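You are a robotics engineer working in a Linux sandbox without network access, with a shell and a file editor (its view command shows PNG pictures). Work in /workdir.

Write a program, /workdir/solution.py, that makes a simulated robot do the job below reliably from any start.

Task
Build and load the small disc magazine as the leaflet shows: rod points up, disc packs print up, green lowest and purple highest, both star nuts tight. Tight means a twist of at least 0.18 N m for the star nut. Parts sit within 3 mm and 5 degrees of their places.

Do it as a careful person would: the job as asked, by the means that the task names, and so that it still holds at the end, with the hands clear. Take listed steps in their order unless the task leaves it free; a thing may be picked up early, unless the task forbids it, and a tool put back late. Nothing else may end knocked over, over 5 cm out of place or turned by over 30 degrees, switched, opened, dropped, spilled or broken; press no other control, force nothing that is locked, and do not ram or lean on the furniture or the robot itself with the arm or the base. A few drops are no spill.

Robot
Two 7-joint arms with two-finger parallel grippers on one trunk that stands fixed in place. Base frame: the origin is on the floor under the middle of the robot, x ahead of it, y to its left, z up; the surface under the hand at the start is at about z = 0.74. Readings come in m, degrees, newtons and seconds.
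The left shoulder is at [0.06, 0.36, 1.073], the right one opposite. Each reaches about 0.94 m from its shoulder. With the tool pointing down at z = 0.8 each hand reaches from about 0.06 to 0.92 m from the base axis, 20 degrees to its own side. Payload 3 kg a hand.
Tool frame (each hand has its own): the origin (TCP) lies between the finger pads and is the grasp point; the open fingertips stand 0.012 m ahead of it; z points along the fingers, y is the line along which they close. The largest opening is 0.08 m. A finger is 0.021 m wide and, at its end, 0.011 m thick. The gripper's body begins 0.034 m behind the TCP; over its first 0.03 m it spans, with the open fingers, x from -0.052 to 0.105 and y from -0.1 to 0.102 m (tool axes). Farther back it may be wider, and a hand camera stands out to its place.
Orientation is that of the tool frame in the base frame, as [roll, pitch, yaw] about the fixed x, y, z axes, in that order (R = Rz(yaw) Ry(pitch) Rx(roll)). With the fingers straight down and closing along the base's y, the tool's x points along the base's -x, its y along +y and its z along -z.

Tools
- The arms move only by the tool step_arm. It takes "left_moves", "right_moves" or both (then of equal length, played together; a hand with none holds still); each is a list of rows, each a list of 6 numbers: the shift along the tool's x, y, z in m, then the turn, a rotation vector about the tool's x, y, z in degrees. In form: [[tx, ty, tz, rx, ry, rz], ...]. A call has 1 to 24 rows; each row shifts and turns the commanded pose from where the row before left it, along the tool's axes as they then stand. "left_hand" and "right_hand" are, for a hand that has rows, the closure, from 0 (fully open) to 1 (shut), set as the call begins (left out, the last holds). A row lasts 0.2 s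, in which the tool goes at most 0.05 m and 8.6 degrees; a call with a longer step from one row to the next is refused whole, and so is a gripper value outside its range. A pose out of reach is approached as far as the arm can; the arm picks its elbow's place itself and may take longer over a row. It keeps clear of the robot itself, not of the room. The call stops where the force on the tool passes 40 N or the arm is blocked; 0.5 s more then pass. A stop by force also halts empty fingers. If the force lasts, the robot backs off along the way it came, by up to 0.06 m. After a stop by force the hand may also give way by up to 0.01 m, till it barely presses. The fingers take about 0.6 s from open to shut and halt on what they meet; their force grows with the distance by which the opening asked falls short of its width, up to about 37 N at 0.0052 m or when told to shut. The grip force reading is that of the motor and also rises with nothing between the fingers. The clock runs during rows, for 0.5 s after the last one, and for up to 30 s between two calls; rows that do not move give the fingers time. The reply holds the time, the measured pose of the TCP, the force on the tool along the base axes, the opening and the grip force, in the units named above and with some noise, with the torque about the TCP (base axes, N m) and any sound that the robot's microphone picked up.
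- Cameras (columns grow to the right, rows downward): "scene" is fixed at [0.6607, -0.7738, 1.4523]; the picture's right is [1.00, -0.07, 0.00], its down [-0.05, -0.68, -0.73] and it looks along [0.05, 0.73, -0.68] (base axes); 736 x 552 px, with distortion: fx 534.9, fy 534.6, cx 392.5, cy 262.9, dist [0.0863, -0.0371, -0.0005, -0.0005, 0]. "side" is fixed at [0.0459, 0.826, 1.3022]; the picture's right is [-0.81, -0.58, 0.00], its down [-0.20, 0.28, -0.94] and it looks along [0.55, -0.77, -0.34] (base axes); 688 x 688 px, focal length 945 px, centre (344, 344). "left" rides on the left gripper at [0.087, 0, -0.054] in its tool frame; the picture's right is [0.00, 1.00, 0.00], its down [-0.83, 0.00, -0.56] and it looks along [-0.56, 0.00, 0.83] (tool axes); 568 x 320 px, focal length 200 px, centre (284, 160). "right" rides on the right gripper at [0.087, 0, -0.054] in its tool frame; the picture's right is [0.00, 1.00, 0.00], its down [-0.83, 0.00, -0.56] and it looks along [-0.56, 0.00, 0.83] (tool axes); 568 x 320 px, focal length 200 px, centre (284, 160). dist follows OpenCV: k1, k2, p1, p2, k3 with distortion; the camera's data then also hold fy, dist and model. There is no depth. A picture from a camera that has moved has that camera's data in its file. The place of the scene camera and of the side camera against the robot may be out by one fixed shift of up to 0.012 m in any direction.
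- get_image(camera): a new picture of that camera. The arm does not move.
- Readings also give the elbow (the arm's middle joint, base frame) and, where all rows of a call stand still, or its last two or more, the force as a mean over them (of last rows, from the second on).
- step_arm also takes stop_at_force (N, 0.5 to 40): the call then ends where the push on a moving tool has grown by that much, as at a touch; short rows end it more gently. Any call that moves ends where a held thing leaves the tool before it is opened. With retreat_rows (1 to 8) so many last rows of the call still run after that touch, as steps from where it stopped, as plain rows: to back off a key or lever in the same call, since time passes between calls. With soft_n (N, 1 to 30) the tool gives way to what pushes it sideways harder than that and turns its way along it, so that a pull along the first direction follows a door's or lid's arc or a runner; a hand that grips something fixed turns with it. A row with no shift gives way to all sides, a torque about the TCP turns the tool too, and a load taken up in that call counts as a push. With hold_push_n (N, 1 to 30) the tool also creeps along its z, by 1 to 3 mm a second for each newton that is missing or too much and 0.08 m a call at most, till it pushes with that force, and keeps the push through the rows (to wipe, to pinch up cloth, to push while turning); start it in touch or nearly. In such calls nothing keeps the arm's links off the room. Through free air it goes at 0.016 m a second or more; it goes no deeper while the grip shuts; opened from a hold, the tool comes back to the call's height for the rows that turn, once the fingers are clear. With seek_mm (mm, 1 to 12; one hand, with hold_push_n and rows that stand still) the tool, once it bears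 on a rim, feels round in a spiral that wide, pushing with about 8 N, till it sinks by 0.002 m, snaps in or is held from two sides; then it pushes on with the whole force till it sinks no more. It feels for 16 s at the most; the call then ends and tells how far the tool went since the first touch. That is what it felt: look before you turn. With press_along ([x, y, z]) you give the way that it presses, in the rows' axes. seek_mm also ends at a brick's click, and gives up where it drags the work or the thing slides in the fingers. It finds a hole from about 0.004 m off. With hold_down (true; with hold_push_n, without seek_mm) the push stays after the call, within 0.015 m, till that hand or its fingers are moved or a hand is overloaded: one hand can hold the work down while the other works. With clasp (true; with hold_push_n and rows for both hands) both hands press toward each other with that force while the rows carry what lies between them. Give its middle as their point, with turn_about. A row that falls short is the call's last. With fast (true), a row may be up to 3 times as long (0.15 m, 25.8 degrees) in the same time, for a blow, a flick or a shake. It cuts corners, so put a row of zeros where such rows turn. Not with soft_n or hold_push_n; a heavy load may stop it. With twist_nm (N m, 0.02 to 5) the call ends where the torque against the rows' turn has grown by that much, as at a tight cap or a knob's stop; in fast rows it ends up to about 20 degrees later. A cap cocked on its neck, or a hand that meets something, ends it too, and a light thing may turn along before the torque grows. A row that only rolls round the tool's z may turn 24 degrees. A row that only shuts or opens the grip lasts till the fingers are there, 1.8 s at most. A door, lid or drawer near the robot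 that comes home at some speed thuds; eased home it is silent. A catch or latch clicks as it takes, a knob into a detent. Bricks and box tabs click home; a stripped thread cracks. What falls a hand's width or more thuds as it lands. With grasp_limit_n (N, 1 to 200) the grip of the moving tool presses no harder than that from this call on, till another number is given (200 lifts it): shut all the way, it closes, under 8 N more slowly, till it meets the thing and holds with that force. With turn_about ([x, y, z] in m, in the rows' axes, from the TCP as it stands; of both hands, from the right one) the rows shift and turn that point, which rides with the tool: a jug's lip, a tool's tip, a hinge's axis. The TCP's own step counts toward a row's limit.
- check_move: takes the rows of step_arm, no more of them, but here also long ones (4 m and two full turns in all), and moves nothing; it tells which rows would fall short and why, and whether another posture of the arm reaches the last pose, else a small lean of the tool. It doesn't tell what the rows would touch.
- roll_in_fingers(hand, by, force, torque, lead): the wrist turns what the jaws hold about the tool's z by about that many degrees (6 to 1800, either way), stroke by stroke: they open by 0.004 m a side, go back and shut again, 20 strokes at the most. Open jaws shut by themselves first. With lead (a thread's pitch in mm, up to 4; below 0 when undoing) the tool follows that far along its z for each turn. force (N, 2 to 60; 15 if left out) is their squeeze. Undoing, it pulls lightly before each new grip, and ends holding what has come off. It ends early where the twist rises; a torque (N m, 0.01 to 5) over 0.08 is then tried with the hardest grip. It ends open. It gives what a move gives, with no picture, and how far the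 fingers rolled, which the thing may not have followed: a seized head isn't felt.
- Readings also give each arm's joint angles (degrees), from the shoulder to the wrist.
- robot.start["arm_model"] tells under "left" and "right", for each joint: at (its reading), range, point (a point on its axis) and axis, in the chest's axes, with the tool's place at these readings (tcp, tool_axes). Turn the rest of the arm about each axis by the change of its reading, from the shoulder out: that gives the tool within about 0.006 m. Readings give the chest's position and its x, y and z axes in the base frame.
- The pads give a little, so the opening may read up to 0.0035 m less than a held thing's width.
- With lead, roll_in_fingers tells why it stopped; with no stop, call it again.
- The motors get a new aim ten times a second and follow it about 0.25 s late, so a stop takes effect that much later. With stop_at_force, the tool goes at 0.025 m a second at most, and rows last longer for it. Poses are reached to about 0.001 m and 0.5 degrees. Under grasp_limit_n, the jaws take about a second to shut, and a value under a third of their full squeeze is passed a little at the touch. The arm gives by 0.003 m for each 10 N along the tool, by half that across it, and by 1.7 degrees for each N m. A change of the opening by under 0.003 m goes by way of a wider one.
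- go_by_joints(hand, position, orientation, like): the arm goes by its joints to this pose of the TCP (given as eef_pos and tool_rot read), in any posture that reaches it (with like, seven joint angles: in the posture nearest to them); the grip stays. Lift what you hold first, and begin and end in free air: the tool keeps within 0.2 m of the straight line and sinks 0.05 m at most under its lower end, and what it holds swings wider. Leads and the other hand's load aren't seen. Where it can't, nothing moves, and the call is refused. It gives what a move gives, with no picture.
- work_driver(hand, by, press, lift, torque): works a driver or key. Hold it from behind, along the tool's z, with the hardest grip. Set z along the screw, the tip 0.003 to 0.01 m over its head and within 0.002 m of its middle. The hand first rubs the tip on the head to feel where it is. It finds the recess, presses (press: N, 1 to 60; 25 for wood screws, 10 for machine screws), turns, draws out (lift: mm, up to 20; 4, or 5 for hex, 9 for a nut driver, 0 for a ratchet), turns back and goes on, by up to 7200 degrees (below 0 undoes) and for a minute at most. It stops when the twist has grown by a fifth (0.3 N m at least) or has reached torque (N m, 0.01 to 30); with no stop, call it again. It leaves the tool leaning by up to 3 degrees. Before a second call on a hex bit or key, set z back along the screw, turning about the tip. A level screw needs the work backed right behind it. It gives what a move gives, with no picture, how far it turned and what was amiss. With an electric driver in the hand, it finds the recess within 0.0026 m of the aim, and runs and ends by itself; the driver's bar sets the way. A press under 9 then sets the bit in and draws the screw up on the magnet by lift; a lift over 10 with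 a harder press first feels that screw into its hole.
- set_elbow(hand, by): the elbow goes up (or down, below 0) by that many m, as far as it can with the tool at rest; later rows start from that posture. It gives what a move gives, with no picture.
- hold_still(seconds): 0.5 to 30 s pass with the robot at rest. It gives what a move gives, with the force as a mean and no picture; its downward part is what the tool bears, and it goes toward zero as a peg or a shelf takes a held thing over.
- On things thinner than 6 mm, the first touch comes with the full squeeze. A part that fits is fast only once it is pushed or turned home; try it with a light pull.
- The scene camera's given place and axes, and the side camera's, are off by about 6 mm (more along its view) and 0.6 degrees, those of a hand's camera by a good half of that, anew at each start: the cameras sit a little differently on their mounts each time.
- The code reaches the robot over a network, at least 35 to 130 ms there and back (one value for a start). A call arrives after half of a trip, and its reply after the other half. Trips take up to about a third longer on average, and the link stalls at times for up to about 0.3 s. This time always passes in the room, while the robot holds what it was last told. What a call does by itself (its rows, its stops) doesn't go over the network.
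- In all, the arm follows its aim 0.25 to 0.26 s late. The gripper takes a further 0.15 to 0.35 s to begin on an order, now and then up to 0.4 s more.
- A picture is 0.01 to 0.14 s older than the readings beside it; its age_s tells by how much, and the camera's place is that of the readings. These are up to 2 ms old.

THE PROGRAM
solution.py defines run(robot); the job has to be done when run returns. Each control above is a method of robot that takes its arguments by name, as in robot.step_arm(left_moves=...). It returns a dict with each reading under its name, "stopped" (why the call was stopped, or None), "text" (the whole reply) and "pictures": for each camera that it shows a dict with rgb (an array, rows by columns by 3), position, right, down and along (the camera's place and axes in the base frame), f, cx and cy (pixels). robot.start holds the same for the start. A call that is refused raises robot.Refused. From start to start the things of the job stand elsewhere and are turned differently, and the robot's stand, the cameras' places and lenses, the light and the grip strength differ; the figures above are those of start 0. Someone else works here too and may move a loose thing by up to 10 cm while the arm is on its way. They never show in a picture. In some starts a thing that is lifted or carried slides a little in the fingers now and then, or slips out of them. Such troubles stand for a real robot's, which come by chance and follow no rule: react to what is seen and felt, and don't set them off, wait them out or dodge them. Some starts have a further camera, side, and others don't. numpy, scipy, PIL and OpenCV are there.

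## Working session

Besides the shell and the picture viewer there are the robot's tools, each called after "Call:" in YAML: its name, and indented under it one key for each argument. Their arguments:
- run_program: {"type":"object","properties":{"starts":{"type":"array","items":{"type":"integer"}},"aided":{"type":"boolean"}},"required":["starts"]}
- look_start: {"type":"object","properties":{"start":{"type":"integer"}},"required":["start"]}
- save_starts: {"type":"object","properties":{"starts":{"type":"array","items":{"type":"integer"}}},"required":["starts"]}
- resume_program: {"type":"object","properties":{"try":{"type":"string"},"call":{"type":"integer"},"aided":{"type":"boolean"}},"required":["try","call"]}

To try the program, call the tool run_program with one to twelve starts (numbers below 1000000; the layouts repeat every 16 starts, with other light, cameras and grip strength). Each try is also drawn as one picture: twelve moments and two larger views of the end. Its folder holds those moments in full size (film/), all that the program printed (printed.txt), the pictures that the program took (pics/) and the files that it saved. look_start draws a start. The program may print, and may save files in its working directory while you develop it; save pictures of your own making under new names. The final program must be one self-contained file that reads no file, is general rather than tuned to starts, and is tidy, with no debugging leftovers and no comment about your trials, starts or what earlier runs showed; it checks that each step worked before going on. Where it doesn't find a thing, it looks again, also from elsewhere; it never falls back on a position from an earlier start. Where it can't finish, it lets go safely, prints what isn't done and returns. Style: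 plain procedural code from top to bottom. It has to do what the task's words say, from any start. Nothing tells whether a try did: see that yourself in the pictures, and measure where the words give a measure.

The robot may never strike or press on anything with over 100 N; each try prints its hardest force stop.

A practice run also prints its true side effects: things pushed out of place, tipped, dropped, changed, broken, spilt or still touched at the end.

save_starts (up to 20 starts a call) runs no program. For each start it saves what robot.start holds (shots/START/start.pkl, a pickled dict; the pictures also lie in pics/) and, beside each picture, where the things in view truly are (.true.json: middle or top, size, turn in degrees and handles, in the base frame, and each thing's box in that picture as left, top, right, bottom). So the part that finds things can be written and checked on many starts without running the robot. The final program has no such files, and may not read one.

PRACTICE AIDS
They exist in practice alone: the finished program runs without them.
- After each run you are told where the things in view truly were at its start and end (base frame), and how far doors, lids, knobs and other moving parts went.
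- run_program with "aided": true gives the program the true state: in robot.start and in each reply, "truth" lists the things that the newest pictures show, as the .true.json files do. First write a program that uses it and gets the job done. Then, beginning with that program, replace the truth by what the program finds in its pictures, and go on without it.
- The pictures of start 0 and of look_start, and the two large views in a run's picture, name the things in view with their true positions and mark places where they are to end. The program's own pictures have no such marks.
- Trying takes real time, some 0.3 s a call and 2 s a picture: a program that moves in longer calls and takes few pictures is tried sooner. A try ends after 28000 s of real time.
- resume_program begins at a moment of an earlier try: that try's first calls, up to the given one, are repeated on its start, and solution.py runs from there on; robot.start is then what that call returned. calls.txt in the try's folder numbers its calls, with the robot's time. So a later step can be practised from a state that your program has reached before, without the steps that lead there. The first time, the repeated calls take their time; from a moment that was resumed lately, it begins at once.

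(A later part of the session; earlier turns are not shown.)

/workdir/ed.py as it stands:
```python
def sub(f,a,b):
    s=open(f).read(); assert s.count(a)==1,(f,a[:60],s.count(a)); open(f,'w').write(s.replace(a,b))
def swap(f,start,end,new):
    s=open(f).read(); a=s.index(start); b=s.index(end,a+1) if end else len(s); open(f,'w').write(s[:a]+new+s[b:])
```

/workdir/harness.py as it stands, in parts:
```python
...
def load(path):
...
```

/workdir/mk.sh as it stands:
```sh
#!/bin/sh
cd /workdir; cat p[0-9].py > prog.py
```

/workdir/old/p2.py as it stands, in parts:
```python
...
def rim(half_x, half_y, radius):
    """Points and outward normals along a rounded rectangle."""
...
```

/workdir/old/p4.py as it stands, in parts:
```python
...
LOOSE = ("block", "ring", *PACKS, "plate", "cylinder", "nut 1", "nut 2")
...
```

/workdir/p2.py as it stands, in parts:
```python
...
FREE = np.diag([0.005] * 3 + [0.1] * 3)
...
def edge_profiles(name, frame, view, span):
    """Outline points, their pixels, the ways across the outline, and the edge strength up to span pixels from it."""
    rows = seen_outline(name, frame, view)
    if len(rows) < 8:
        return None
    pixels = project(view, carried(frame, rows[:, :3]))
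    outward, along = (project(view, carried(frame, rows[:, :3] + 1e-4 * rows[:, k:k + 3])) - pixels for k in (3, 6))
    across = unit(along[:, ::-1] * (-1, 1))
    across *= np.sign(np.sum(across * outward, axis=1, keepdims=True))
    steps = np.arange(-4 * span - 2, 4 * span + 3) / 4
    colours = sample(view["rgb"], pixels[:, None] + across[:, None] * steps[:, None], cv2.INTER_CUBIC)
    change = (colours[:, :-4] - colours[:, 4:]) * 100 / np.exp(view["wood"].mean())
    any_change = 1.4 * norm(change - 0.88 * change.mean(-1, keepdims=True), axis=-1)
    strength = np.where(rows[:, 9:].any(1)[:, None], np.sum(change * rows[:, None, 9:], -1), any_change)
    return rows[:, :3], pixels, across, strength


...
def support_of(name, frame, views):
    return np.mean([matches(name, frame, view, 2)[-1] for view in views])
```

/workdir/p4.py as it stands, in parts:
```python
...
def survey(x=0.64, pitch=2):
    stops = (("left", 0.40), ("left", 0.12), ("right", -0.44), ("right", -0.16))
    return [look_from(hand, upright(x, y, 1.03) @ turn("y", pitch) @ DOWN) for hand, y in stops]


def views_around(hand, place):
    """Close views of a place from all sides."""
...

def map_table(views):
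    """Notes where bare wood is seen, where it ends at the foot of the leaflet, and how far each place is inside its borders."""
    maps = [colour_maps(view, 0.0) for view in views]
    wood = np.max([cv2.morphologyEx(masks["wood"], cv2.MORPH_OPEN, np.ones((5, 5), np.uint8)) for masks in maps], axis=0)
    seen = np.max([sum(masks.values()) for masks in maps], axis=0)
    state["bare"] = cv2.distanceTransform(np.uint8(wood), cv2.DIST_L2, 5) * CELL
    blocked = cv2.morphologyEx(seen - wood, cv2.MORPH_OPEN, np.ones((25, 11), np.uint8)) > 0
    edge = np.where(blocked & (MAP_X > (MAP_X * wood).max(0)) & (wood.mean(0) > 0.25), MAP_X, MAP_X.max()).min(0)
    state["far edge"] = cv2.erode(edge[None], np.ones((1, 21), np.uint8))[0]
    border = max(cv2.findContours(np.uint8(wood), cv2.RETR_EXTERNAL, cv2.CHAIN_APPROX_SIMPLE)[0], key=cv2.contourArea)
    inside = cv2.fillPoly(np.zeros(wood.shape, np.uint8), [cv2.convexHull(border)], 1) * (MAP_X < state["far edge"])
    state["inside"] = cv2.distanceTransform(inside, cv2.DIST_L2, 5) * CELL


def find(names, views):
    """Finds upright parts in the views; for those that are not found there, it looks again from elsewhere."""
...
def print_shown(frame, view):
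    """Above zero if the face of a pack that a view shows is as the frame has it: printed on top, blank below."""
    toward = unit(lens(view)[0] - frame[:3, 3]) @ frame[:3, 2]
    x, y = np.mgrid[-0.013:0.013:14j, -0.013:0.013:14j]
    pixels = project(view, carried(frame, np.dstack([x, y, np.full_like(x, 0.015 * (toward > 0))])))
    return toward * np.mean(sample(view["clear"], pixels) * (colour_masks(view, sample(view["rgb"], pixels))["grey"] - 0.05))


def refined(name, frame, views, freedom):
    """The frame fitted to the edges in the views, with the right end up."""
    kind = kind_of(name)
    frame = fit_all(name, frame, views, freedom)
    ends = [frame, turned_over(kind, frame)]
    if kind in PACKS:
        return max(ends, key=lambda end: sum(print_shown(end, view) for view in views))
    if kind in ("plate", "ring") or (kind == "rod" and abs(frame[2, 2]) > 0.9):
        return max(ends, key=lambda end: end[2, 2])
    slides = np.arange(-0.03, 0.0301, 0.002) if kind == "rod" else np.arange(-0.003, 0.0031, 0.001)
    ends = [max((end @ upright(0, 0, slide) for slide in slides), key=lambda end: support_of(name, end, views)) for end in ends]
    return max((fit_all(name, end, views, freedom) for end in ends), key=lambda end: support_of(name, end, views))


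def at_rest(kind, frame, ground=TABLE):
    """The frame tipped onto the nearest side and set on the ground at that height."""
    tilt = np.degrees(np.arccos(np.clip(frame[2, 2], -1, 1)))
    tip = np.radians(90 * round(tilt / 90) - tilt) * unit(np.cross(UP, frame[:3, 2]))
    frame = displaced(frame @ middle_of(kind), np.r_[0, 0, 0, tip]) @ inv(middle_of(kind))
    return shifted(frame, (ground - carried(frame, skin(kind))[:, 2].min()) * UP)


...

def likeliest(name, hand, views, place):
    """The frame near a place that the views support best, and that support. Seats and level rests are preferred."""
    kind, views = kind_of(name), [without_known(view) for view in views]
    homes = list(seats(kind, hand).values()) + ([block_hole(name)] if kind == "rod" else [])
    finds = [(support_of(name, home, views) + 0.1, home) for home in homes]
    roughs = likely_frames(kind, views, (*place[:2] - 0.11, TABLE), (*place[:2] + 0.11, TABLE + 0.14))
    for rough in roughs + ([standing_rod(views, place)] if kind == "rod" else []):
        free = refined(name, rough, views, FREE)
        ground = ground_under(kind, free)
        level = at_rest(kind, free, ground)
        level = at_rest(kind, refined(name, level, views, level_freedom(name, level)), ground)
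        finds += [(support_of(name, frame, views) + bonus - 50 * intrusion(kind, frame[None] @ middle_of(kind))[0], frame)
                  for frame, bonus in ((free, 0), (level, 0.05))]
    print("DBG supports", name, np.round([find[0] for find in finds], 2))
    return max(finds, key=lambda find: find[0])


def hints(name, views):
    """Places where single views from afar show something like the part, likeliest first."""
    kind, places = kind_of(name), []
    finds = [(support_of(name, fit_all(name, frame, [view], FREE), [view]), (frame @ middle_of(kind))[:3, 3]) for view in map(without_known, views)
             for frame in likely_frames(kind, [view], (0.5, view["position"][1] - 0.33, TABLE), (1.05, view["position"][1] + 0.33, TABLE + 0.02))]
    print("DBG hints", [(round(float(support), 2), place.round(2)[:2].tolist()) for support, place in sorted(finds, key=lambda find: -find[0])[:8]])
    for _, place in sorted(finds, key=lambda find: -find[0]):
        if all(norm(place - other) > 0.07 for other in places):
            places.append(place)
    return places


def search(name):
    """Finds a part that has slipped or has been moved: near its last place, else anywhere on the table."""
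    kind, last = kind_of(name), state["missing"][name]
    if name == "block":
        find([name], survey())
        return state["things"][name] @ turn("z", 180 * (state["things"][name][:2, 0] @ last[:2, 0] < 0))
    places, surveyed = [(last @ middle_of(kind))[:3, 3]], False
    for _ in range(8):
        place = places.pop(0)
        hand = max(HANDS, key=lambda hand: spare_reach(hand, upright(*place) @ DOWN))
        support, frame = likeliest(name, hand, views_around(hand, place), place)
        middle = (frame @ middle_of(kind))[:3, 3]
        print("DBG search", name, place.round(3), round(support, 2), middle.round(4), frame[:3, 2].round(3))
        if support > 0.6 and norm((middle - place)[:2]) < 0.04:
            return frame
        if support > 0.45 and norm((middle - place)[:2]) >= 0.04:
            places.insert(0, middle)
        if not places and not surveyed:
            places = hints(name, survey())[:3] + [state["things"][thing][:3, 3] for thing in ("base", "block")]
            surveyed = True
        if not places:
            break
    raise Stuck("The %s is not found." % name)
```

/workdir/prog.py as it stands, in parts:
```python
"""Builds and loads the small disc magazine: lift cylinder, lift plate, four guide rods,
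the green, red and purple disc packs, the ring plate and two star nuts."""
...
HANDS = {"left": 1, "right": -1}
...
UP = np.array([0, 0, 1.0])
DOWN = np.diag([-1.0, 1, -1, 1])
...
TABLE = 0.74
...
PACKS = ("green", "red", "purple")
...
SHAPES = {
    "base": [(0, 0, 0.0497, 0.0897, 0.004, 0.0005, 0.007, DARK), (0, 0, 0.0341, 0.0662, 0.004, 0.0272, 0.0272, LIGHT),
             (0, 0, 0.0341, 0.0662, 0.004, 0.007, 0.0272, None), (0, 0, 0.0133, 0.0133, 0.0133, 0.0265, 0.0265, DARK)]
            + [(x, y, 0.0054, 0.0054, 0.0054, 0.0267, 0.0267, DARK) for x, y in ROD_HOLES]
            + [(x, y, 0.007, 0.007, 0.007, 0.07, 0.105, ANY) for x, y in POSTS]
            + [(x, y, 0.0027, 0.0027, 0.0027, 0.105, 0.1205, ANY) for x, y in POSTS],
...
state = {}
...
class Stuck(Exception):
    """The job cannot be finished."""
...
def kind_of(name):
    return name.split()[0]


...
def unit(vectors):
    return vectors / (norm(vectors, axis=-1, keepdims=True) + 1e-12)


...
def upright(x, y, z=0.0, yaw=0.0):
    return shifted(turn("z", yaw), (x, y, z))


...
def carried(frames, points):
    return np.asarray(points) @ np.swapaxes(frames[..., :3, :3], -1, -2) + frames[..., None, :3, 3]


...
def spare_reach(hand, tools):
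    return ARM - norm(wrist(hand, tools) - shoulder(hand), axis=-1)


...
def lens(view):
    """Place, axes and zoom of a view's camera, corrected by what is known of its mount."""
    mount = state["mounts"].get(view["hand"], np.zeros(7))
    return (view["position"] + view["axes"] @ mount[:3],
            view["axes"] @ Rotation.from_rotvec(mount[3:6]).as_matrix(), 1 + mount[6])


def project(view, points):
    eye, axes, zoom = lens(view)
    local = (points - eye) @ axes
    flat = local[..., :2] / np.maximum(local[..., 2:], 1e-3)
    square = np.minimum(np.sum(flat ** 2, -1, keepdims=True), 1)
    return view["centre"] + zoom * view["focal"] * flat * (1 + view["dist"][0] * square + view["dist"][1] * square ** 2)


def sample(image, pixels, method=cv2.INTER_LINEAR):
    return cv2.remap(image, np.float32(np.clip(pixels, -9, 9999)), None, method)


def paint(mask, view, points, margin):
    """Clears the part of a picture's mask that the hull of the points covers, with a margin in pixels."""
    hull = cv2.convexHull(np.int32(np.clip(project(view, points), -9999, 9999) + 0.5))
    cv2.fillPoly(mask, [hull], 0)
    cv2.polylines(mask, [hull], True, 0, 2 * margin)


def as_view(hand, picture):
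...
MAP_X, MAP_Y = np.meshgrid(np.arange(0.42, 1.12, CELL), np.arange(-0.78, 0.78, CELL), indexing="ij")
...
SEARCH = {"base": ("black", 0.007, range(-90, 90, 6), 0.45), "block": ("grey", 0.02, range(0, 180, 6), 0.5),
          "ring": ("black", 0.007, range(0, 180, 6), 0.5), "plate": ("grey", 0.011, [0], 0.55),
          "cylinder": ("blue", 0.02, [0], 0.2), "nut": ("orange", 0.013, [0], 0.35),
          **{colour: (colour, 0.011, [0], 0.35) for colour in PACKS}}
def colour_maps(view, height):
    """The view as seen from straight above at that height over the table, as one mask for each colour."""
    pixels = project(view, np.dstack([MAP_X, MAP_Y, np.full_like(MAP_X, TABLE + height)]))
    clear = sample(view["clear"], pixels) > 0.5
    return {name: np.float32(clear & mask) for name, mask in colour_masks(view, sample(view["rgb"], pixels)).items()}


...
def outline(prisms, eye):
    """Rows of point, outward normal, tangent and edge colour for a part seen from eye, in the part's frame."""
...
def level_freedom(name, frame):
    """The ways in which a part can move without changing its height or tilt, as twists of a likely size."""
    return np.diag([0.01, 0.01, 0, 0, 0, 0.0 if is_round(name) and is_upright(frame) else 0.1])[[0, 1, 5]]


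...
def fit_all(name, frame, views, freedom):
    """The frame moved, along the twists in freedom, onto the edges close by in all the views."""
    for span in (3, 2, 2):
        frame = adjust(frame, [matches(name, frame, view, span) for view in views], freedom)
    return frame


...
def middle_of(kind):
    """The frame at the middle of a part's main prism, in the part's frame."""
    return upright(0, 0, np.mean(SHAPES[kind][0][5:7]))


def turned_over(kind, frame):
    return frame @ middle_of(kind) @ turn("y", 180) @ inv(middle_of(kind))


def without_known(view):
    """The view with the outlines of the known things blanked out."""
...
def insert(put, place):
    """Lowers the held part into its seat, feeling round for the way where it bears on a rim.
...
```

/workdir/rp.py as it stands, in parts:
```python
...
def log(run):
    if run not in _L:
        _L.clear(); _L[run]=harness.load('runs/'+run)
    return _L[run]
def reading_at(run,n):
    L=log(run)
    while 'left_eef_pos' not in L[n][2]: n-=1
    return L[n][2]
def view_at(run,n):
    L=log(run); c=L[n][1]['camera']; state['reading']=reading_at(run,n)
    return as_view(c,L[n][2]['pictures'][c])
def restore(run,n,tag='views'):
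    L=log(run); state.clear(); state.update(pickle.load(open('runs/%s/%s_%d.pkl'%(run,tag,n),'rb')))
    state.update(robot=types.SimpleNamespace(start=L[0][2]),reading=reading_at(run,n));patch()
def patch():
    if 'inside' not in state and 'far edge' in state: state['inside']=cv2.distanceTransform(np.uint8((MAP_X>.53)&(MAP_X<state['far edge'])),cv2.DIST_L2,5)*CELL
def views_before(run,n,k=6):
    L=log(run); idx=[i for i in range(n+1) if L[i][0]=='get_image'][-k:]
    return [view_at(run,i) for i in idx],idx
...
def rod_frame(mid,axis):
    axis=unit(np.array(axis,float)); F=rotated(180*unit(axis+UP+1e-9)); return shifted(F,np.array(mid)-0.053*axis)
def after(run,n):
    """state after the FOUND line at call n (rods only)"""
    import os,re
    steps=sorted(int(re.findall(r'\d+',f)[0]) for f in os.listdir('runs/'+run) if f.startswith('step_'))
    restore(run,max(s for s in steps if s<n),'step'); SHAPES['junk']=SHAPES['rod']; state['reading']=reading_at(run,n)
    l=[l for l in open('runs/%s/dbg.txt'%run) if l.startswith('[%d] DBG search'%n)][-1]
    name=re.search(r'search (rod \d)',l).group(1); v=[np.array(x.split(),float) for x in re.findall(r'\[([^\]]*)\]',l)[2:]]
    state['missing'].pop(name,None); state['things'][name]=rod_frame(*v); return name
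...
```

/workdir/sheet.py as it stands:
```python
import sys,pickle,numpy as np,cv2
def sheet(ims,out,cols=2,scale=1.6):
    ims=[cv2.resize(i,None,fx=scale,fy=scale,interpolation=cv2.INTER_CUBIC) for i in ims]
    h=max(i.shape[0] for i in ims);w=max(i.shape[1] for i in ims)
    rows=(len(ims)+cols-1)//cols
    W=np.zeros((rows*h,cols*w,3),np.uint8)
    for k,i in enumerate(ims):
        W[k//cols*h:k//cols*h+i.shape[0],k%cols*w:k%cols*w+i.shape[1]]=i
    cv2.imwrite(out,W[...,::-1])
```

View /workdir/v/a.png

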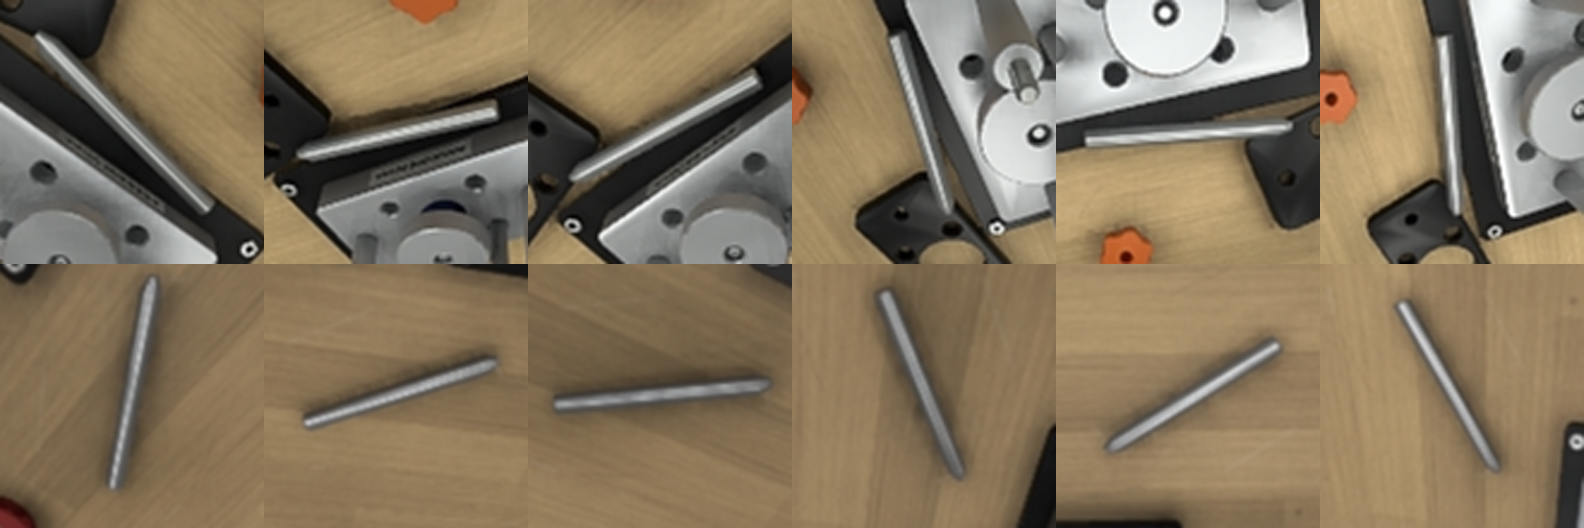

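```bash
cd /workdir; mkdir -p rods; cat > mkrods.py <<'E'
"""collect every recorded close search for a rod, with the true rod nearest to the searched place"""
from rp import *
import os,re,sys,glob
for run in sorted(os.listdir('runs')):
    if run[:3] not in sys.argv[1:] or not os.path.exists('runs/%s/log.pkl'%run): continue
    try: L=log(run)
    except Exception as e: print(run,e); continue
    for l in open('runs/%s/dbg.txt'%run):
        m=re.match(r'\[(\d+)\] DBG search (rod \d) \[([^\]]*)\]',l)
        if not m: continue
        n=int(m.group(1)); place=np.array(m.group(3).split(),float)
        if not os.path.exists('runs/%s/views_%d.pkl'%(run,n)) or n>=len(L): continue
        st=pickle.load(open('runs/%s/views_%d.pkl'%(run,n),'rb')); idx=[i for i in range(n+1) if L[i][0]=='get_image'][-6:]
        T=[t for i in idx[::-1] for t in L[i][2].get('truth') or [] if t['name']=='guide rod' and not any(norm((F@middle_of('rod'))[:3,3]-t['centre'])<.006 for k,F in st['things'].items() if k[:3] in('rod','jun'))]
        T=[t for t in T if norm(np.subtract(t['centre'],place)[:2])<.13 and t['centre'][2]>.7]
        t=min(T,key=lambda t:norm(np.subtract(t['centre'],place)[:2])) if T else None
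        start={k:v for k,v in L[0][2].items() if k not in('pictures',)}
        pickle.dump(dict(name=m.group(2),place=place,truth=t,state=st,start=start,shots=[(L[i][1]['camera'],{k:v for k,v in reading_at(run,i).items() if k not in('pictures','truth')},L[i][2]['pictures'][L[i][1]['camera']]) for i in idx]),open('rods/%s_%s_%d.pkl'%(run[:3],run[9:],n),'wb'))
E
python mkrods.py 025 026; ls rods | wc -l; du -sh rods; cat >> rp.py <<'E'
def rodcase(f):
    c=pickle.load(open(f if '/' in f else 'rods/%s.pkl'%f,'rb')); state.clear(); state.update(c['state']); state['robot']=types.SimpleNamespace(start=c['start']); SHAPES['junk']=SHAPES['rod']
    V=[];patch()
    for cam,rd,p in c['shots']:
        state['reading']=rd; v=as_view(cam,p); v['raw']=p['rgb']; V.append(v)
    return c,V
E
cat > x.py <<'E'
from rp import *
import glob
P=[];k=0;n=0
for f in sorted(glob.glob('rods/*.pkl')):
    c,V=rodcase(f);t=c['truth']; n+=t is not None
    if not t or t['tilt']!=90 or abs(t['centre'][2]-.745)>.0005: continue
    a=np.radians(t['yaw']); F=rod_frame(t['centre'],(np.sin(a),-np.cos(a),0)); F=fit_all('rod 1',F,V,level_freedom('rod 1',F)); k+=1
    if k%4: continue
    for v in V:
        eye=lens(v)[0]; s=np.linspace(.015,.09,30); ax=carried(F,np.c_[0*s,0*s,s]); side=unit(np.cross(F[:3,2],ax-eye)); side*=np.sign(side[:,2:].mean()+1e-9)
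        off=np.arange(-.009,.0091,.001); px=project(v,ax[:,None]+side[:,None]*off[:,None])
        if sample(v['clear'],px).min()<.5: continue
        col=sample(v['rgb'],px).mean(0)*100/np.exp(v['wood'].mean()); P.append(col)
P=np.array(P); print(n,k,len(P)); np.set_printoptions(precision=0)
print('mm ',np.arange(-9,10)); print('lum',P.mean((0,2))); print('R-B',(P[...,0]-P[...,2]).mean(0))
for p in P[::12]: print('  l',p.mean(1)); print('  c',p[:,0]-p[:,2])
E
python x.py
```

```text
179
730M	rods
118 78 111
mm  [-9 -8 -7 -6 -5 -4 -3 -2 -1  0  1  2  3  4  5  6  7  8  9]
lum [ 74.  70.  67.  64.  60.  62.  73.  92. 110. 122. 121. 105.  85.  72.  70.  72.  74.  75.  77.]
R-B [39. 37. 34. 29. 23. 17. 12.  9.  8.  7.  7.  8. 12. 17. 24. 31. 36. 39. 40.]
  l [ 67.  63.  60.  57.  55.  56.  69.  96. 123. 133. 127. 109.  87.  71.  67.  72.  75.  77.  80.]
  c [34. 32. 30. 26. 20. 15. 11.  8.  6.  5.  4.  5.  8. 14. 22. 29. 35. 38. 39.]
  l [ 87.  80.  72.  63.  55.  50.  57.  77. 101. 116. 128. 129.  98.  67.  42.  24.  17.  16.  16.]
  c [44. 41. 36. 31. 24. 17. 12.  8.  6.  4.  3.  3.  2.  2.  2.  1.  1.  1.  1.]
  l [ 85.  83.  82.  80.  77.  79.  91. 105. 111. 109.  98.  86.  77.  71.  70.  73.  76.  78.  81.]
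  c [46. 45. 42. 36. 27. 19. 12.  9.  7.  7.  7.  9. 12. 18. 25. 33. 39. 42. 44.]
  l [ 84.  80.  77.  74.  68.  66.  75.  96. 120. 128. 119. 100.  83.  74.  73.  78.  81.  82.  85.]
  c [36. 35. 32. 27. 19. 10.  3. -1. -3. -3. -3. -1.  2.  8. 18. 27. 33. 36. 37.]
  l [ 72.  70.  67.  64.  58.  56.  59.  74. 100. 119. 126. 116.  87.  75.  83.  91.  93.  93.  94.]
  c [58. 57. 56. 53. 48. 42. 34. 26. 18. 11.  6.  5.  8. 16. 27. 36. 42. 45. 46.]
  l [ 71.  68.  64.  60.  62.  77. 104. 131. 142. 130. 106.  87.  80.  82.  86.  88.  90.  91.  93.]
  c [33. 30. 25. 18. 12.  7.  3.  1. -0.  0.  3.  8. 16. 25. 33. 39. 42. 44. 45.]
  l [ 78.  75.  70.  64.  57.  56.  63.  82. 108. 123. 131. 120.  91.  78.  84.  91.  93.  93.  94.]
  c [37. 35. 32. 28. 24. 20. 17. 16. 15. 14. 13. 14. 17. 25. 36. 46. 53. 56. 57.]
  l [ 75.  70.  66.  61.  59.  67.  88. 109. 120. 129. 130. 109.  84.  74.  76.  80.  82.  84.  86.]
  c [47. 43. 38. 32. 25. 20. 18. 17. 17. 17. 17. 18. 22. 28. 36. 44. 49. 52. 54.]
  l [ 75.  70.  66.  61.  55.  53.  58.  70.  89. 108. 119. 112.  93.  80.  81.  87.  90.  91.  92.]
  c [48. 44. 41. 36. 30. 24. 20. 17. 16. 16. 16. 18. 21. 27. 37. 46. 52. 56. 57.]
  l [ 69.  65.  63.  60.  52.  47.  52.  63.  80.  98. 111. 110.  88.  65.  61.  67.  70.  71.  73.]
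  c [39. 36. 34. 30. 24. 19. 14. 12. 11. 10.  9.  8. 10. 15. 23. 31. 36. 39. 40.]
```

```bash
cd /workdir; cat > /tmp/e.py <<'E'
import sys; sys.path.insert(0,'/workdir')
from ed import *
sub('p2.py','''    change = (colours[:, :-4] - colours[:, 4:]) * 100 / np.exp(view["wood"].mean())
''','''    colours *= 100 / np.exp(view["wood"].mean())
    inner, outer = colours[:, :-4], colours[:, 4:]
    if kind_of(name) == "rod":
        inner = inner * np.minimum(np.maximum(outer.mean(-1), state.get("shine", 70)) / (inner.mean(-1) + 1e-6), 1)[..., None]
    change = inner - outer
''')
E
python /tmp/e.py; ./mk.sh; cat > x.py <<'E'
from rp import *
import glob
def contrast(name,F,V,near=0.012):
    out=[]
    for v in V:
        p=edge_profiles(name,F,v,0)
        if p is None: continue
        w=(np.abs(p[0][:,2]-.053)>.053-near)
        if w.sum(): out.append(np.sqrt(np.clip(p[3][w,0],0,20)).mean())
    return np.mean(out) if out else 0
R={}
for f in sorted(glob.glob('rods/*.pkl')):
    c,V=rodcase(f);t=c['truth']
    if not t or t['tilt'] not in (0,89,90,91) or norm(np.subtract(t['centre'],c['place'])[:2])>.06: continue
    V=[without_known(v) for v in V]
    a=np.radians(t['yaw']); F0=rod_frame(t['centre'],(np.sin(a),-np.cos(a),0) if t['tilt'] else UP); row=[]
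    for sh in (1000,70,55):
        state['shine']=sh; F=fit_all('rod 1',F0,V,FREE); ends=[F,turned_over('rod',F)] if t['tilt'] else [F,F]
        s=[support_of('rod 1',e,V) for e in ends]; k=[max(contrast('rod 1',e@upright(0,0,d),V) for d in np.arange(-.003,.0031,.001)) for e in ends]
        row+=[max(s),((F-F0)@middle_of('rod'))[2,3]*1000,s[0]-s[1],k[0]-k[1]]
    R[f]=(t['tilt'],t['centre'][2],row)
pickle.dump(R,open('v/R.pkl','wb'))
np.set_printoptions(precision=2)
for nm,sel in (('table',lambda r:r[0] and r[1]<.746),('raised',lambda r:r[0] and r[1]>=.746),('upright',lambda r:not r[0])):
    A=np.array([r[2] for r in R.values() if sel(r)]).reshape(-1,3,4); print(nm,len(A))
    for j in range(3): print('  sup',np.percentile(A[:,j,0],[0,10,50]),'dz',np.percentile(A[:,j,1],[0,10,50,90,100]),'|ds|',np.percentile(np.abs(A[:,j,2]),[0,10,50]),'|dk|',np.percentile(np.abs(A[:,j,3]),[0,5,10,50]),'disagree',np.sum(A[:,j,2]*A[:,1,3]<0),np.sum(A[:,j,3]*A[:,1,3]<0))
E
time python x.py
```

```text
table 60
  sup [0.52 0.56 0.73] dz [-3.1  -1.97 -0.79  0.07  1.99] |ds| [0.   0.01 0.09] |dk| [0.   0.01 0.03 0.24] disagree 9 9
  sup [0.74 0.86 0.92] dz [-2.29 -1.14 -0.89 -0.34  0.25] |ds| [0.   0.03 0.12] |dk| [0.02 0.05 0.1  0.26] disagree 3 0
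  sup [0.76 0.88 0.93] dz [-2.2  -1.21 -0.71 -0.11  0.54] |ds| [0.01 0.03 0.12] |dk| [0.05 0.06 0.1  0.27] disagree 3 1
raised 8
  sup [0.46 0.52 0.61] dz [-2.26 -1.94 -1.58 -0.49  0.08] |ds| [0.   0.01 0.04] |dk| [0.01 0.01 0.01 0.16] disagree 7 5
  sup [0.82 0.82 0.86] dz [-0.92 -0.79 -0.51  0.04  0.07] |ds| [0.04 0.04 0.07] |dk| [0.17 0.18 0.18 0.28] disagree 0 0
  sup [0.82 0.84 0.87] dz [-0.93 -0.76 -0.01  0.27  0.5 ] |ds| [0.02 0.03 0.08] |dk| [0.27 0.28 0.28 0.34] disagree 0 0
upright 12
  sup [0.77 0.83 0.93] dz [-0.39 -0.38 -0.08  0.16  0.17] |ds| [0. 0. 0.] |dk| [0. 0. 0. 0.] disagree 0 0
  sup [0.77 0.85 0.93] dz [-0.3  -0.1   0.12  0.33  0.41] |ds| [0. 0. 0.] |dk| [0. 0. 0. 0.] disagree 0 0
  sup [0.76 0.85 0.94] dz [-0.33 -0.08  0.12  0.32  0.42] |ds| [0. 0. 0.] |dk| [0. 0. 0. 0.] disagree 0 0
real	6m8.580s
user	5m57.021s
sys	0m0.772s
```

```bash
cd /workdir; cat > /tmp/e.py <<'E'
import sys; sys.path.insert(0,'/workdir')
from ed import *
sub('p2.py','state.get("shine", 70)','60')
sub('p2.py','''    """Outline points, their pixels, the ways across the outline, and the edge strength up to span pixels from it."""''',
'''    """Outline points, their pixels, the ways across the outline, and the edge strength up to span pixels from it.
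    The gleam along the middle of a rod does not count as an edge."""''')
swap('p4.py','def hints(name, views):','def search(name):','''def hints(name, views):
    """Places where a new survey shows the part's colour and the first one did not, likeliest first."""
    colour, new = "grey" if kind_of(name) == "rod" else SEARCH[kind_of(name)][0], 0
    for view, first in zip(views, state["first survey"]):
        for other, frame in state["things"].items():
            for x, y, half_x, half_y, radius, foot, top, _ in SHAPES[kind_of(other)]:
                paint(view["clear"], view, carried(frame, [(*point + (x, y), z) for point in rim(half_x, half_y, radius)[0] for z in (foot, top)]), 3)
        before = colour_maps(first, 0.005)
        new += colour_maps(view, 0.005)[colour] * cv2.erode(sum(before.values()) - before[colour], np.ones((3, 3)))
    new, places = cv2.GaussianBlur(new * (state["inside"] > 0), (0, 0), 8), []
    while new.max() > 0.005 and len(places) < 3:
        places.append(np.array([MAP_X.flat[new.argmax()], MAP_Y.flat[new.argmax()], TABLE]))
        print("DBG hint", places[-1].round(3), new.max().round(3))
        new[np.hypot(MAP_X - places[-1][0], MAP_Y - places[-1][1]) < 0.08] = 0
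    return places


''')
sub('p4.py','''    map_table(views)
    find(LOOSE, views)''','''    state["first survey"] = views
    map_table(views)
    find(LOOSE, views)''')
E
python /tmp/e.py; ./mk.sh; cat > t19.py <<'E'
"""hints on recorded surveys"""
from rp import *
import os,re,sys
for run in sorted(os.listdir('runs')):
    if run[:3] not in sys.argv[1:] or not os.path.exists('runs/%s/dbg.txt'%run): continue
    lines=open('runs/%s/dbg.txt'%run).read().split('\n')
    for j,l in enumerate(lines):
        m=re.match(r'\[(\d+)\] DBG hints',l)
        if not m: continue
        n=int(m.group(1)); L=log(run); name=re.search(r'search (\w+( \d )?)',lines[j-1]).group(1).strip()
        k=max(int(re.findall(r'\d+',f)[0]) for f in os.listdir('runs/'+run) if f.startswith('views_') and int(re.findall(r'\d+',f)[0])<n)
        if n>=len(L): continue
        restore(run,k); SHAPES['junk']=SHAPES['rod']; first=[i for i in range(40) if L[i][0]=='get_image'][:4]
        mounts=state['mounts']; state['mounts']={}; state['first survey']=[view_at(run,i) for i in first]; state['mounts']=mounts
        V,idx=views_before(run,n,4)
        import dev
        T=[(t['centre'],t['tilt']) for t in L[idx[-1]][2].get('truth') or [] if t['name']==dev.NAME[kind_of(name)] and not any(norm((F@middle_of(kind_of(k)))[:3,3]-t['centre'])<.006 for k,F in state['things'].items())]
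        out=[]; import prog; prog.print=lambda *a:out.append('%s %.3f'%(a[1][:2],a[2])); hints(name,V); print(run[:3],run[9:],n,name,T,'->',*out)
E
python t19.py 025 026 023
```

```text
Traceback (most recent call last):
  File "/workdir/t19.py", line 10, in <module>
    n=int(m.group(1)); L=log(run); name=re.search(r'search (\w+( \d )?)',lines[j-1]).group(1).strip()
                         ~~~^^^^^
  File "/workdir/rp.py", line 8, in log
    _L.clear(); _L[run]=harness.load('runs/'+run)
                        ~~~~~~~~~~~~^^^^^^^^^^^^^
  File "/workdir/harness.py", line 20, in load
    with open(name,'rb') as f:
         ~~~~^^^^^^^^^^^
FileNotFoundError: [Errno 2] No such file or directory: 'runs/023_start83/log.pkl'
```

```bash
cd /workdir; sed -i "s#not os.path.exists('runs/%s/dbg.txt'%run)#not os.path.exists('runs/%s/log.pkl'%run)#" t19.py; python t19.py 025 026 023
```

```text
025 116 174 rod 1 [([0.952, 0.087, 0.745], 90)] -> [0.951 0.075] 0.507 [0.969 0.153] 0.114 [ 0.897 -0.534] 0.024
026 128 295 rod 2 [([0.628, -0.183, 0.005], 90)] ->
026 129 159 rod 2 [([0.538, 0.491, 0.745], 90)] -> [0.558 0.504] 0.273 [0.486 0.468] 0.006 [0.63 0.54] 0.006
026 129 308 rod 1 [([0.538, 0.491, 0.745], 90), ([0.755, 0.27, 0.761], 72)] -> [0.558 0.504] 0.278 [0.768 0.291] 0.215 [0.876 0.777] 0.009
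026 129 423 rod 4 [([0.879, 0.145, 0.745], 90), ([0.538, 0.491, 0.745], 90), ([0.755, 0.27, 0.761], 72)] -> [0.858 0.12 ] 0.340 [0.558 0.504] 0.278 [0.765 0.288] 0.215
026 131 429 rod 1 [([0.319, -0.53, 0.005], 90)] -> [1.071 0.57 ] 0.023 [0.816 0.573] 0.011 [ 0.696 -0.627] 0.006
026 133 192 rod 2 [([0.676, 0.066, 0.754], 89)] -> [0.672 0.042] 0.043 [ 0.783 -0.534] 0.012 [ 0.672 -0.534] 0.007
026 133 327 rod 3 [([0.677, 0.127, 0.752], 99), ([0.679, 0.064, 0.754], 89)] -> [0.657 0.108] 0.284 [0.717 0.174] 0.044 [0.675 0.03 ] 0.020
026 135 159 rod 3 [([0.844, -0.051, 0.745], 90)] -> [ 0.849 -0.054] 0.633 [ 0.777 -0.018] 0.086 [ 0.921 -0.09 ] 0.038
026 135 203 rod 3 [([0.864, -0.071, 0.745], 90)] -> [ 0.858 -0.066] 0.628 [ 0.93  -0.102] 0.079 [ 0.786 -0.03 ] 0.031
026 135 526 rod 4 [] -> [ 0.645 -0.138] 0.368 [ 0.663 -0.06 ] 0.030 [0.795 0.471] 0.010
026 136 136 rod 4 [([0.859, 0.048, 0.745], 90)] -> [0.882 0.027] 0.344 [0.825 0.084] 0.148 [0.834 0.573] 0.008
026 136 404 rod 2 [([0.859, 0.048, 0.745], 90), ([0.759, -0.115, 0.753], 90)] -> [0.882 0.027] 0.343 [ 0.75  -0.147] 0.258 [0.825 0.084] 0.123
026 138 210 rod 2 [([0.978, 0.034, 0.745], 90)] -> [0.978 0.024] 0.317 [0.981 0.105] 0.077 [ 0.96  -0.054] 0.022
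026 138 375 rod 1 [([0.978, 0.034, 0.745], 90), ([0.645, 0.143, 0.745], 90)] -> [0.648 0.15 ] 0.386 [0.978 0.027] 0.322 [0.981 0.108] 0.063
```

```bash
cd /workdir; sed -n '/^\[348\]/,/^\[526\]/p' runs/026_start135/dbg.txt | grep -v "supports\|lower\|measure" | cut -c1-140; python - <<'E'
from rp import *
L=log('026_start135')
for i in (350,381,419,503,526): print(i,[(t['centre'],t['tilt']) for t in L[i][2].get('truth') or [] if t['name']=='guide rod'])
from sheet import sheet
ims=[L[i][2]['pictures'][L[i][1]['camera']]['rgb'] for i in (381,503) if L[i][0]=='get_image']
sheet(ims,'v/a.png',2,1.3)
E
```

```text
[348] DBG seated rod 3 0.4
[348] DBG plan rod 1 right 2.29 [  0.822   0.032   0.841  11.565 -22.164  27.556] [ 0.748 -0.155  0.844 24.908 -2.146 85.076] False t 881.8
[360] DBG grip rod 1 right 0.0094 [39.7  0.  84.7] [-1.1, -0.6, -0.3]
[363] DBG slide rod 1 0 2.69 2.69
[364] DBG DROP at [0.823 0.03  0.79 ] [-0.  0.] 4
[367] DBG INJECT rod 1  [0.6862, -0.0575, 0.8814] 0.0
[367] The rod 1 slipped out of the fingers.
[381] DBG search rod 1 [ 0.685 -0.06   0.841] 0.74 [ 0.6709 -0.0623  0.745 ] [-0.142 -0.99  -0.   ]
[381] DBG FOUND rod 1 [ 0.6709 -0.0623  0.745 ] tilt 90.0 truth [{'centre': [0.747, -0.104, 0.872], 'yaw': 1.0, 'tilt': 180, 'foot_top_z': [
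[381] DBG drag rod 1 left [  0.677  -0.063   0.765   0.    -14.    -15.   ] [0.   0.13 0.  ] 0 True
[406] DBG search rod 1 [0.671 0.068 0.745] 0.63 [ 0.6842 -0.002   0.745 ] [-0.234 -0.972  0.   ]
[419] DBG search rod 1 [ 0.684 -0.002  0.745] 0.81 [ 0.6836 -0.0022  0.745 ] [-0.23  -0.973 -0.   ]
[419] DBG FOUND rod 1 [ 0.6836 -0.0022  0.745 ] tilt 90.0 truth [{'centre': [0.822, 0.031, 0.801], 'yaw': -97.0, 'tilt': 0, 'foot_top_z': [0
[419] DBG plan rod 1 left 1.04 [   0.684    0.001    0.753    0.085    0.361 -103.281] [ 0.748 -0.155  0.841  0.    -0.    60.076] True t 10
[435] DBG grip rod 1 left 0.009 [50.   0.   7.9] [0.2, -0.1, 0.6]
[438] DBG slide rod 1 1 2.55 2.55
[440] DBG slide rod 1 0 2.95 2.95
[455] DBG grip rod 1 right 0.009 [ 0.2  0.  90.4] [0.7, -1.1, -0.2]
[459] DBG slide rod 1 0 3.33 3.33
[461] DBG slide rod 1 0 2.95 2.95
[469] DBG seated rod 1 0.71
[469] DBG plan rod 4 left 2.65 [  0.84    0.168   0.84   -7.927  -6.096 -52.442] [ 0.712 -0.104  0.843  4.238 -9.057 25.076] False t 1167.1
[482] DBG grip rod 4 left 0.009 [16.  -0.  90.6] [0.0, 0.0, -0.7]
[485] DBG slide rod 4 -1 2.23 2.23
[486] DBG DROP at [0.841 0.169 0.788] [0.   0.01] 4
[489] DBG INJECT rod 4  [0.6889, -0.09, 0.8924] 0.0001
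[489] The rod 4 slipped out of the fingers.
[504] DBG search rod 4 [ 0.689 -0.09   0.853] 0.57 [ 0.65   -0.1173  0.7438] [-0.192 -0.981  0.002]
[516] DBG search rod 4 [ 0.65  -0.117  0.744] 0.49 [ 0.6499 -0.1169  0.745 ] [-0.19  -0.982  0.   ]
[526] DBG hints [(0.98, [0.65, -0.11]), (0.91, [0.65, -0.12]), (0.88, [0.97, -0.18]), (0.87, [0.83, -0.71]), (0.87, [0.83, -0.72]), (0.84, [
350 []
381 []
419 []
503 []
526 []
```

View /workdir/v/a.png

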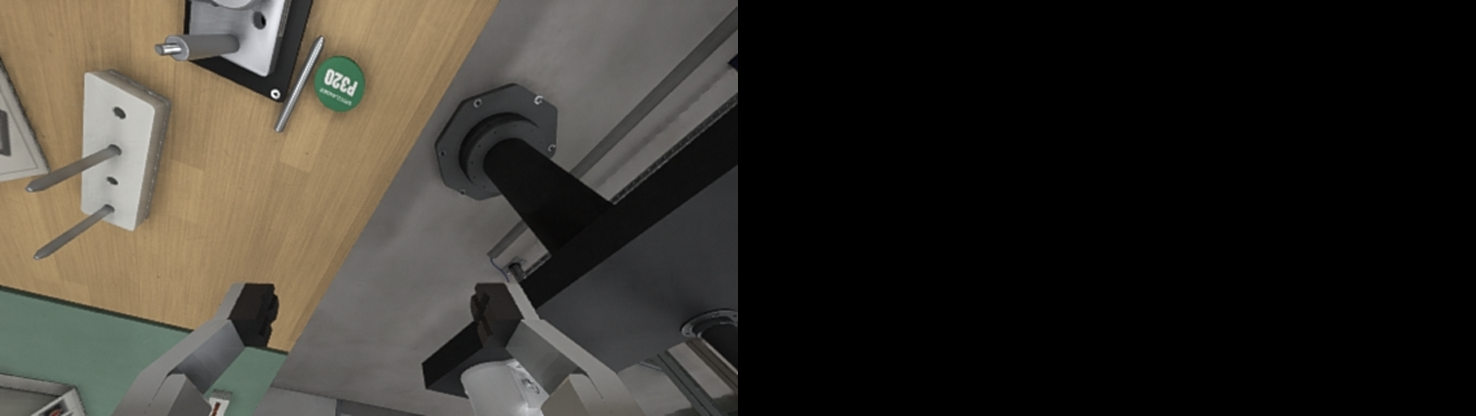

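```bash
cd /workdir; cat t17.py; cat > /tmp/e.py <<'E'
import sys; sys.path.insert(0,'/workdir')
from ed import *
# --- rod ends
swap('p4.py','def refined(name, frame, views, freedom):','def at_rest(','''def end_evidence(name, frame, views):
    """How strong the edges are at the two ends of a rod's outline."""
    profiles = [profile for profile in (edge_profiles(name, frame, view, 0) for view in views) if profile]
    return sum(np.sqrt(strength[np.abs(points[:, 2] - 0.053) > 0.041].clip(0, 20)).sum() for points, _, _, strength in profiles) / max(
        sum(np.sum(np.abs(points[:, 2] - 0.053) > 0.041) for points, *_ in profiles), 1)


def refined(name, frame, views, freedom):
    """The frame fitted to the edges in the views, with the right end up."""
    kind = kind_of(name)
    frame = fit_all(name, frame, views, freedom)
    ends = [frame, turned_over(kind, frame)]
    if kind in PACKS:
        return max(ends, key=lambda end: sum(print_shown(end, view) for view in views))
    if kind in ("plate", "ring") or (kind == "rod" and abs(frame[2, 2]) > 0.9):
        return max(ends, key=lambda end: end[2, 2])
    slides, evidence = (np.arange(-0.03, 0.0301, 0.002), end_evidence) if kind == "rod" else (np.arange(-0.003, 0.0031, 0.001), support_of)
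    ends = [max((end @ upright(0, 0, slide) for slide in slides), key=lambda end: evidence(name, end, views)) for end in ends]
    ends = [fit_all(name, end, views, freedom) for end in ends]
    print("DBG ends", name, [round(evidence(name, end, views), 2) for end in ends])
    return max(ends, key=lambda end: evidence(name, end, views))


''')
sub('p4.py','''def likeliest(name, hand, views, place):
    """The frame near a place that the views support best, and that support. Seats and level rests are preferred."""''',
'''def likeliest(name, hand, views, place, guesses):
    """The frame near a place that the views support best, and that support. Seats and level rests are preferred."""''')
sub('p4.py','''    for rough in roughs + ([standing''','''    for rough in guesses + roughs + ([standing''')
swap('p4.py','''    places, surveyed = [(last''','''    raise Stuck("The %s is not found." % name)''','''    places, surveyed, guesses = [(last @ middle_of(kind))[:3, 3]], False, []
    for _ in range(9):
        place = places.pop(0)
        hand = max(HANDS, key=lambda hand: spare_reach(hand, upright(*place) @ DOWN))
        support, frame = likeliest(name, hand, views_around(hand, place), place, guesses)
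        middle, guesses = (frame @ middle_of(kind))[:3, 3], []
        print("DBG search", name, place.round(3), round(support, 2), middle.round(4), frame[:3, 2].round(3))
        if support > 0.6 and norm((middle - place)[:2]) < 0.04:
            return frame
        if support > 0.45 and norm((middle - place)[:2]) >= 0.04:
            places, guesses = [middle] + places, [frame]
        if not places and not surveyed:
            places = hints(name, survey()) + [state["things"][thing][:3, 3] for thing in ("base", "block")]
            surveyed = True
        if not places:
            break
''')
E
python /tmp/e.py; ./mk.sh; cat > t20.py <<'E'
"""close rod searches on the recorded cases"""
from rp import *
import glob,sys,prog,time
files=sorted(glob.glob('rods/*.pkl'))[int(sys.argv[1])::int(sys.argv[2])]
for f in files:
    c,V=rodcase(f);t=c['truth']; out=[]; prog.print=lambda *a:out.append(a); t0=time.time()
    if f.startswith('rods/026_135_') and int(f[13:-4])>349: continue
    s,F=likeliest(c['name'],V[0]['hand'],V,c['place'],[]); m=(F@middle_of('rod'))[:3,3]
    ends=[a[2] for a in out if a[0]=='DBG ends']; ends=max(ends,key=max) if ends else [0,0]
    print(f[5:-4],'sup %.2f'%s,'off %.3f'%norm((m-c['place'])[:2]),'true',t and 'd %.3f tilt %d err %.1f dz %.1f'%(norm(np.subtract(t['centre'],c['place'])[:2]),t['tilt'],1000*norm(m-t['centre']),1000*(m[2]-t['centre'][2])),'at',m.round(3),F[:3,2].round(2),'end %.2f'%abs(ends[0]-ends[1]),'%ds'%(time.time()-t0),flush=True)
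E
./bgrun.sh bg1 /tmp/o1.txt t20.py 0 2; ./bgrun.sh bg /tmp/o2.txt t20.py 1 2; cat bgrun.sh
```

```text
"""synthetic resting poses of a dropped rod on real layouts"""
from t10 import *
import copy
def rod_state(s,k):
    f=f'v/rodstate{s}_{k}.pkl'
    world(s)
    if not os.path.exists(f):
        for step in range(2):persist(do_step,step)
        for j in range(4):
            keep={}
            def grab(plan):
                keep.update(st=copy.deepcopy({a:b for a,b in state.items() if a in('things','fitted','in block','shifted')}),name=plan['name'],seat=next(iter(seats('rod').values())));m_install(plan)
            prog.install=grab;persist(do_step,2+j);prog.install=m_install
            pickle.dump(keep,open(f'v/rodstate{s}_{j}.pkl','wb'))
    keep=pickle.load(open(f,'rb'));state.update(keep['st']);return keep['name'],keep['seat']
def drop(seed):
    rng=np.random.default_rng(seed);s=seed%16;k=int(rng.integers(4));name,seat=rod_state(s,k)
    home=state['things'].pop(name);state['in block'].discard(name);prisms=obstacles()
    while True:
        t=rng.uniform(.1,1);p=home[:2,3]*(1-t)+seat[:2,3]*t;a=rng.uniform(0,2*np.pi);d=np.array([np.cos(a),np.sin(a)])
        m=p+d*rng.uniform(0,.06)+np.array([-d[1],d[0]])*rng.normal()*.035
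        u=np.linspace(-.053,.053,41);pts=np.c_[m+u[:,None]*d,np.full(41,TABLE)]
        side,_=offsets(pts,prisms);h=np.where(side<.0045,prisms[:,-1:]-.0007,TABLE).max(0)
        if h.max()>TABLE+.03 or (np.interp(pts[:,1],MAP_Y[0],state['far edge'])-pts[:,0]).min()<.008 or pts[:,0].min()<.54:continue
        slopes=np.linspace(-.6,.6,121);z=(h[None]-slopes[:,None]*u).max(1);i=np.argmin(z+1e-4*np.abs(slopes))
        axis=unit(np.r_[d,slopes[i]]);M=shifted(rotated(180*unit(axis+UP)),(*m,z[i]+.005/np.hypot(*axis[:2])))
        F=M@inv(middle_of('rod'))
        if h.max()>TABLE+.001 and rng.random()<.6:continue
        note(name,F);return name,k,'flat' if h.max()<TABLE+.001 else 'on%d'%round((z[i]-TABLE)*1000)
if __name__=='__main__':
  for seed in (range(int(sys.argv[1]),int(sys.argv[2])) if len(sys.argv)==3 else map(int,sys.argv[2:])):
    name,k,how=drop(seed);M=state['things'][name]@middle_of('rod');t0=time.time();out.clear()
    try:persist(do_step,2+k)
    except Stuck as e:out.append('STUCK %s'%e)
    print(seed,k,how,(M-state['things']['base'])[:2,3].round(2),M[:2,2].round(1),round(time.time()-t0),'; '.join(out),flush=True)
#!/bin/sh
# bgrun.sh dir outfile script args...
d=$1; o=$2; shift; shift
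mkdir -p $d; cp prog.py t1?.py t2?.py rp.py data.py harness.py $d/ 2>/dev/null; cd $d; for x in v runs shots cases; do ln -sfn ../$x $x; done
OMP_NUM_THREADS=1 nohup python "$@" > ../v/$o 2>&1 &./bgrun.sh: line 5: ../v//tmp/o1.txt: No such file or directory
./bgrun.sh: line 5: ../v//tmp/o2.txt: No such file or directory
```

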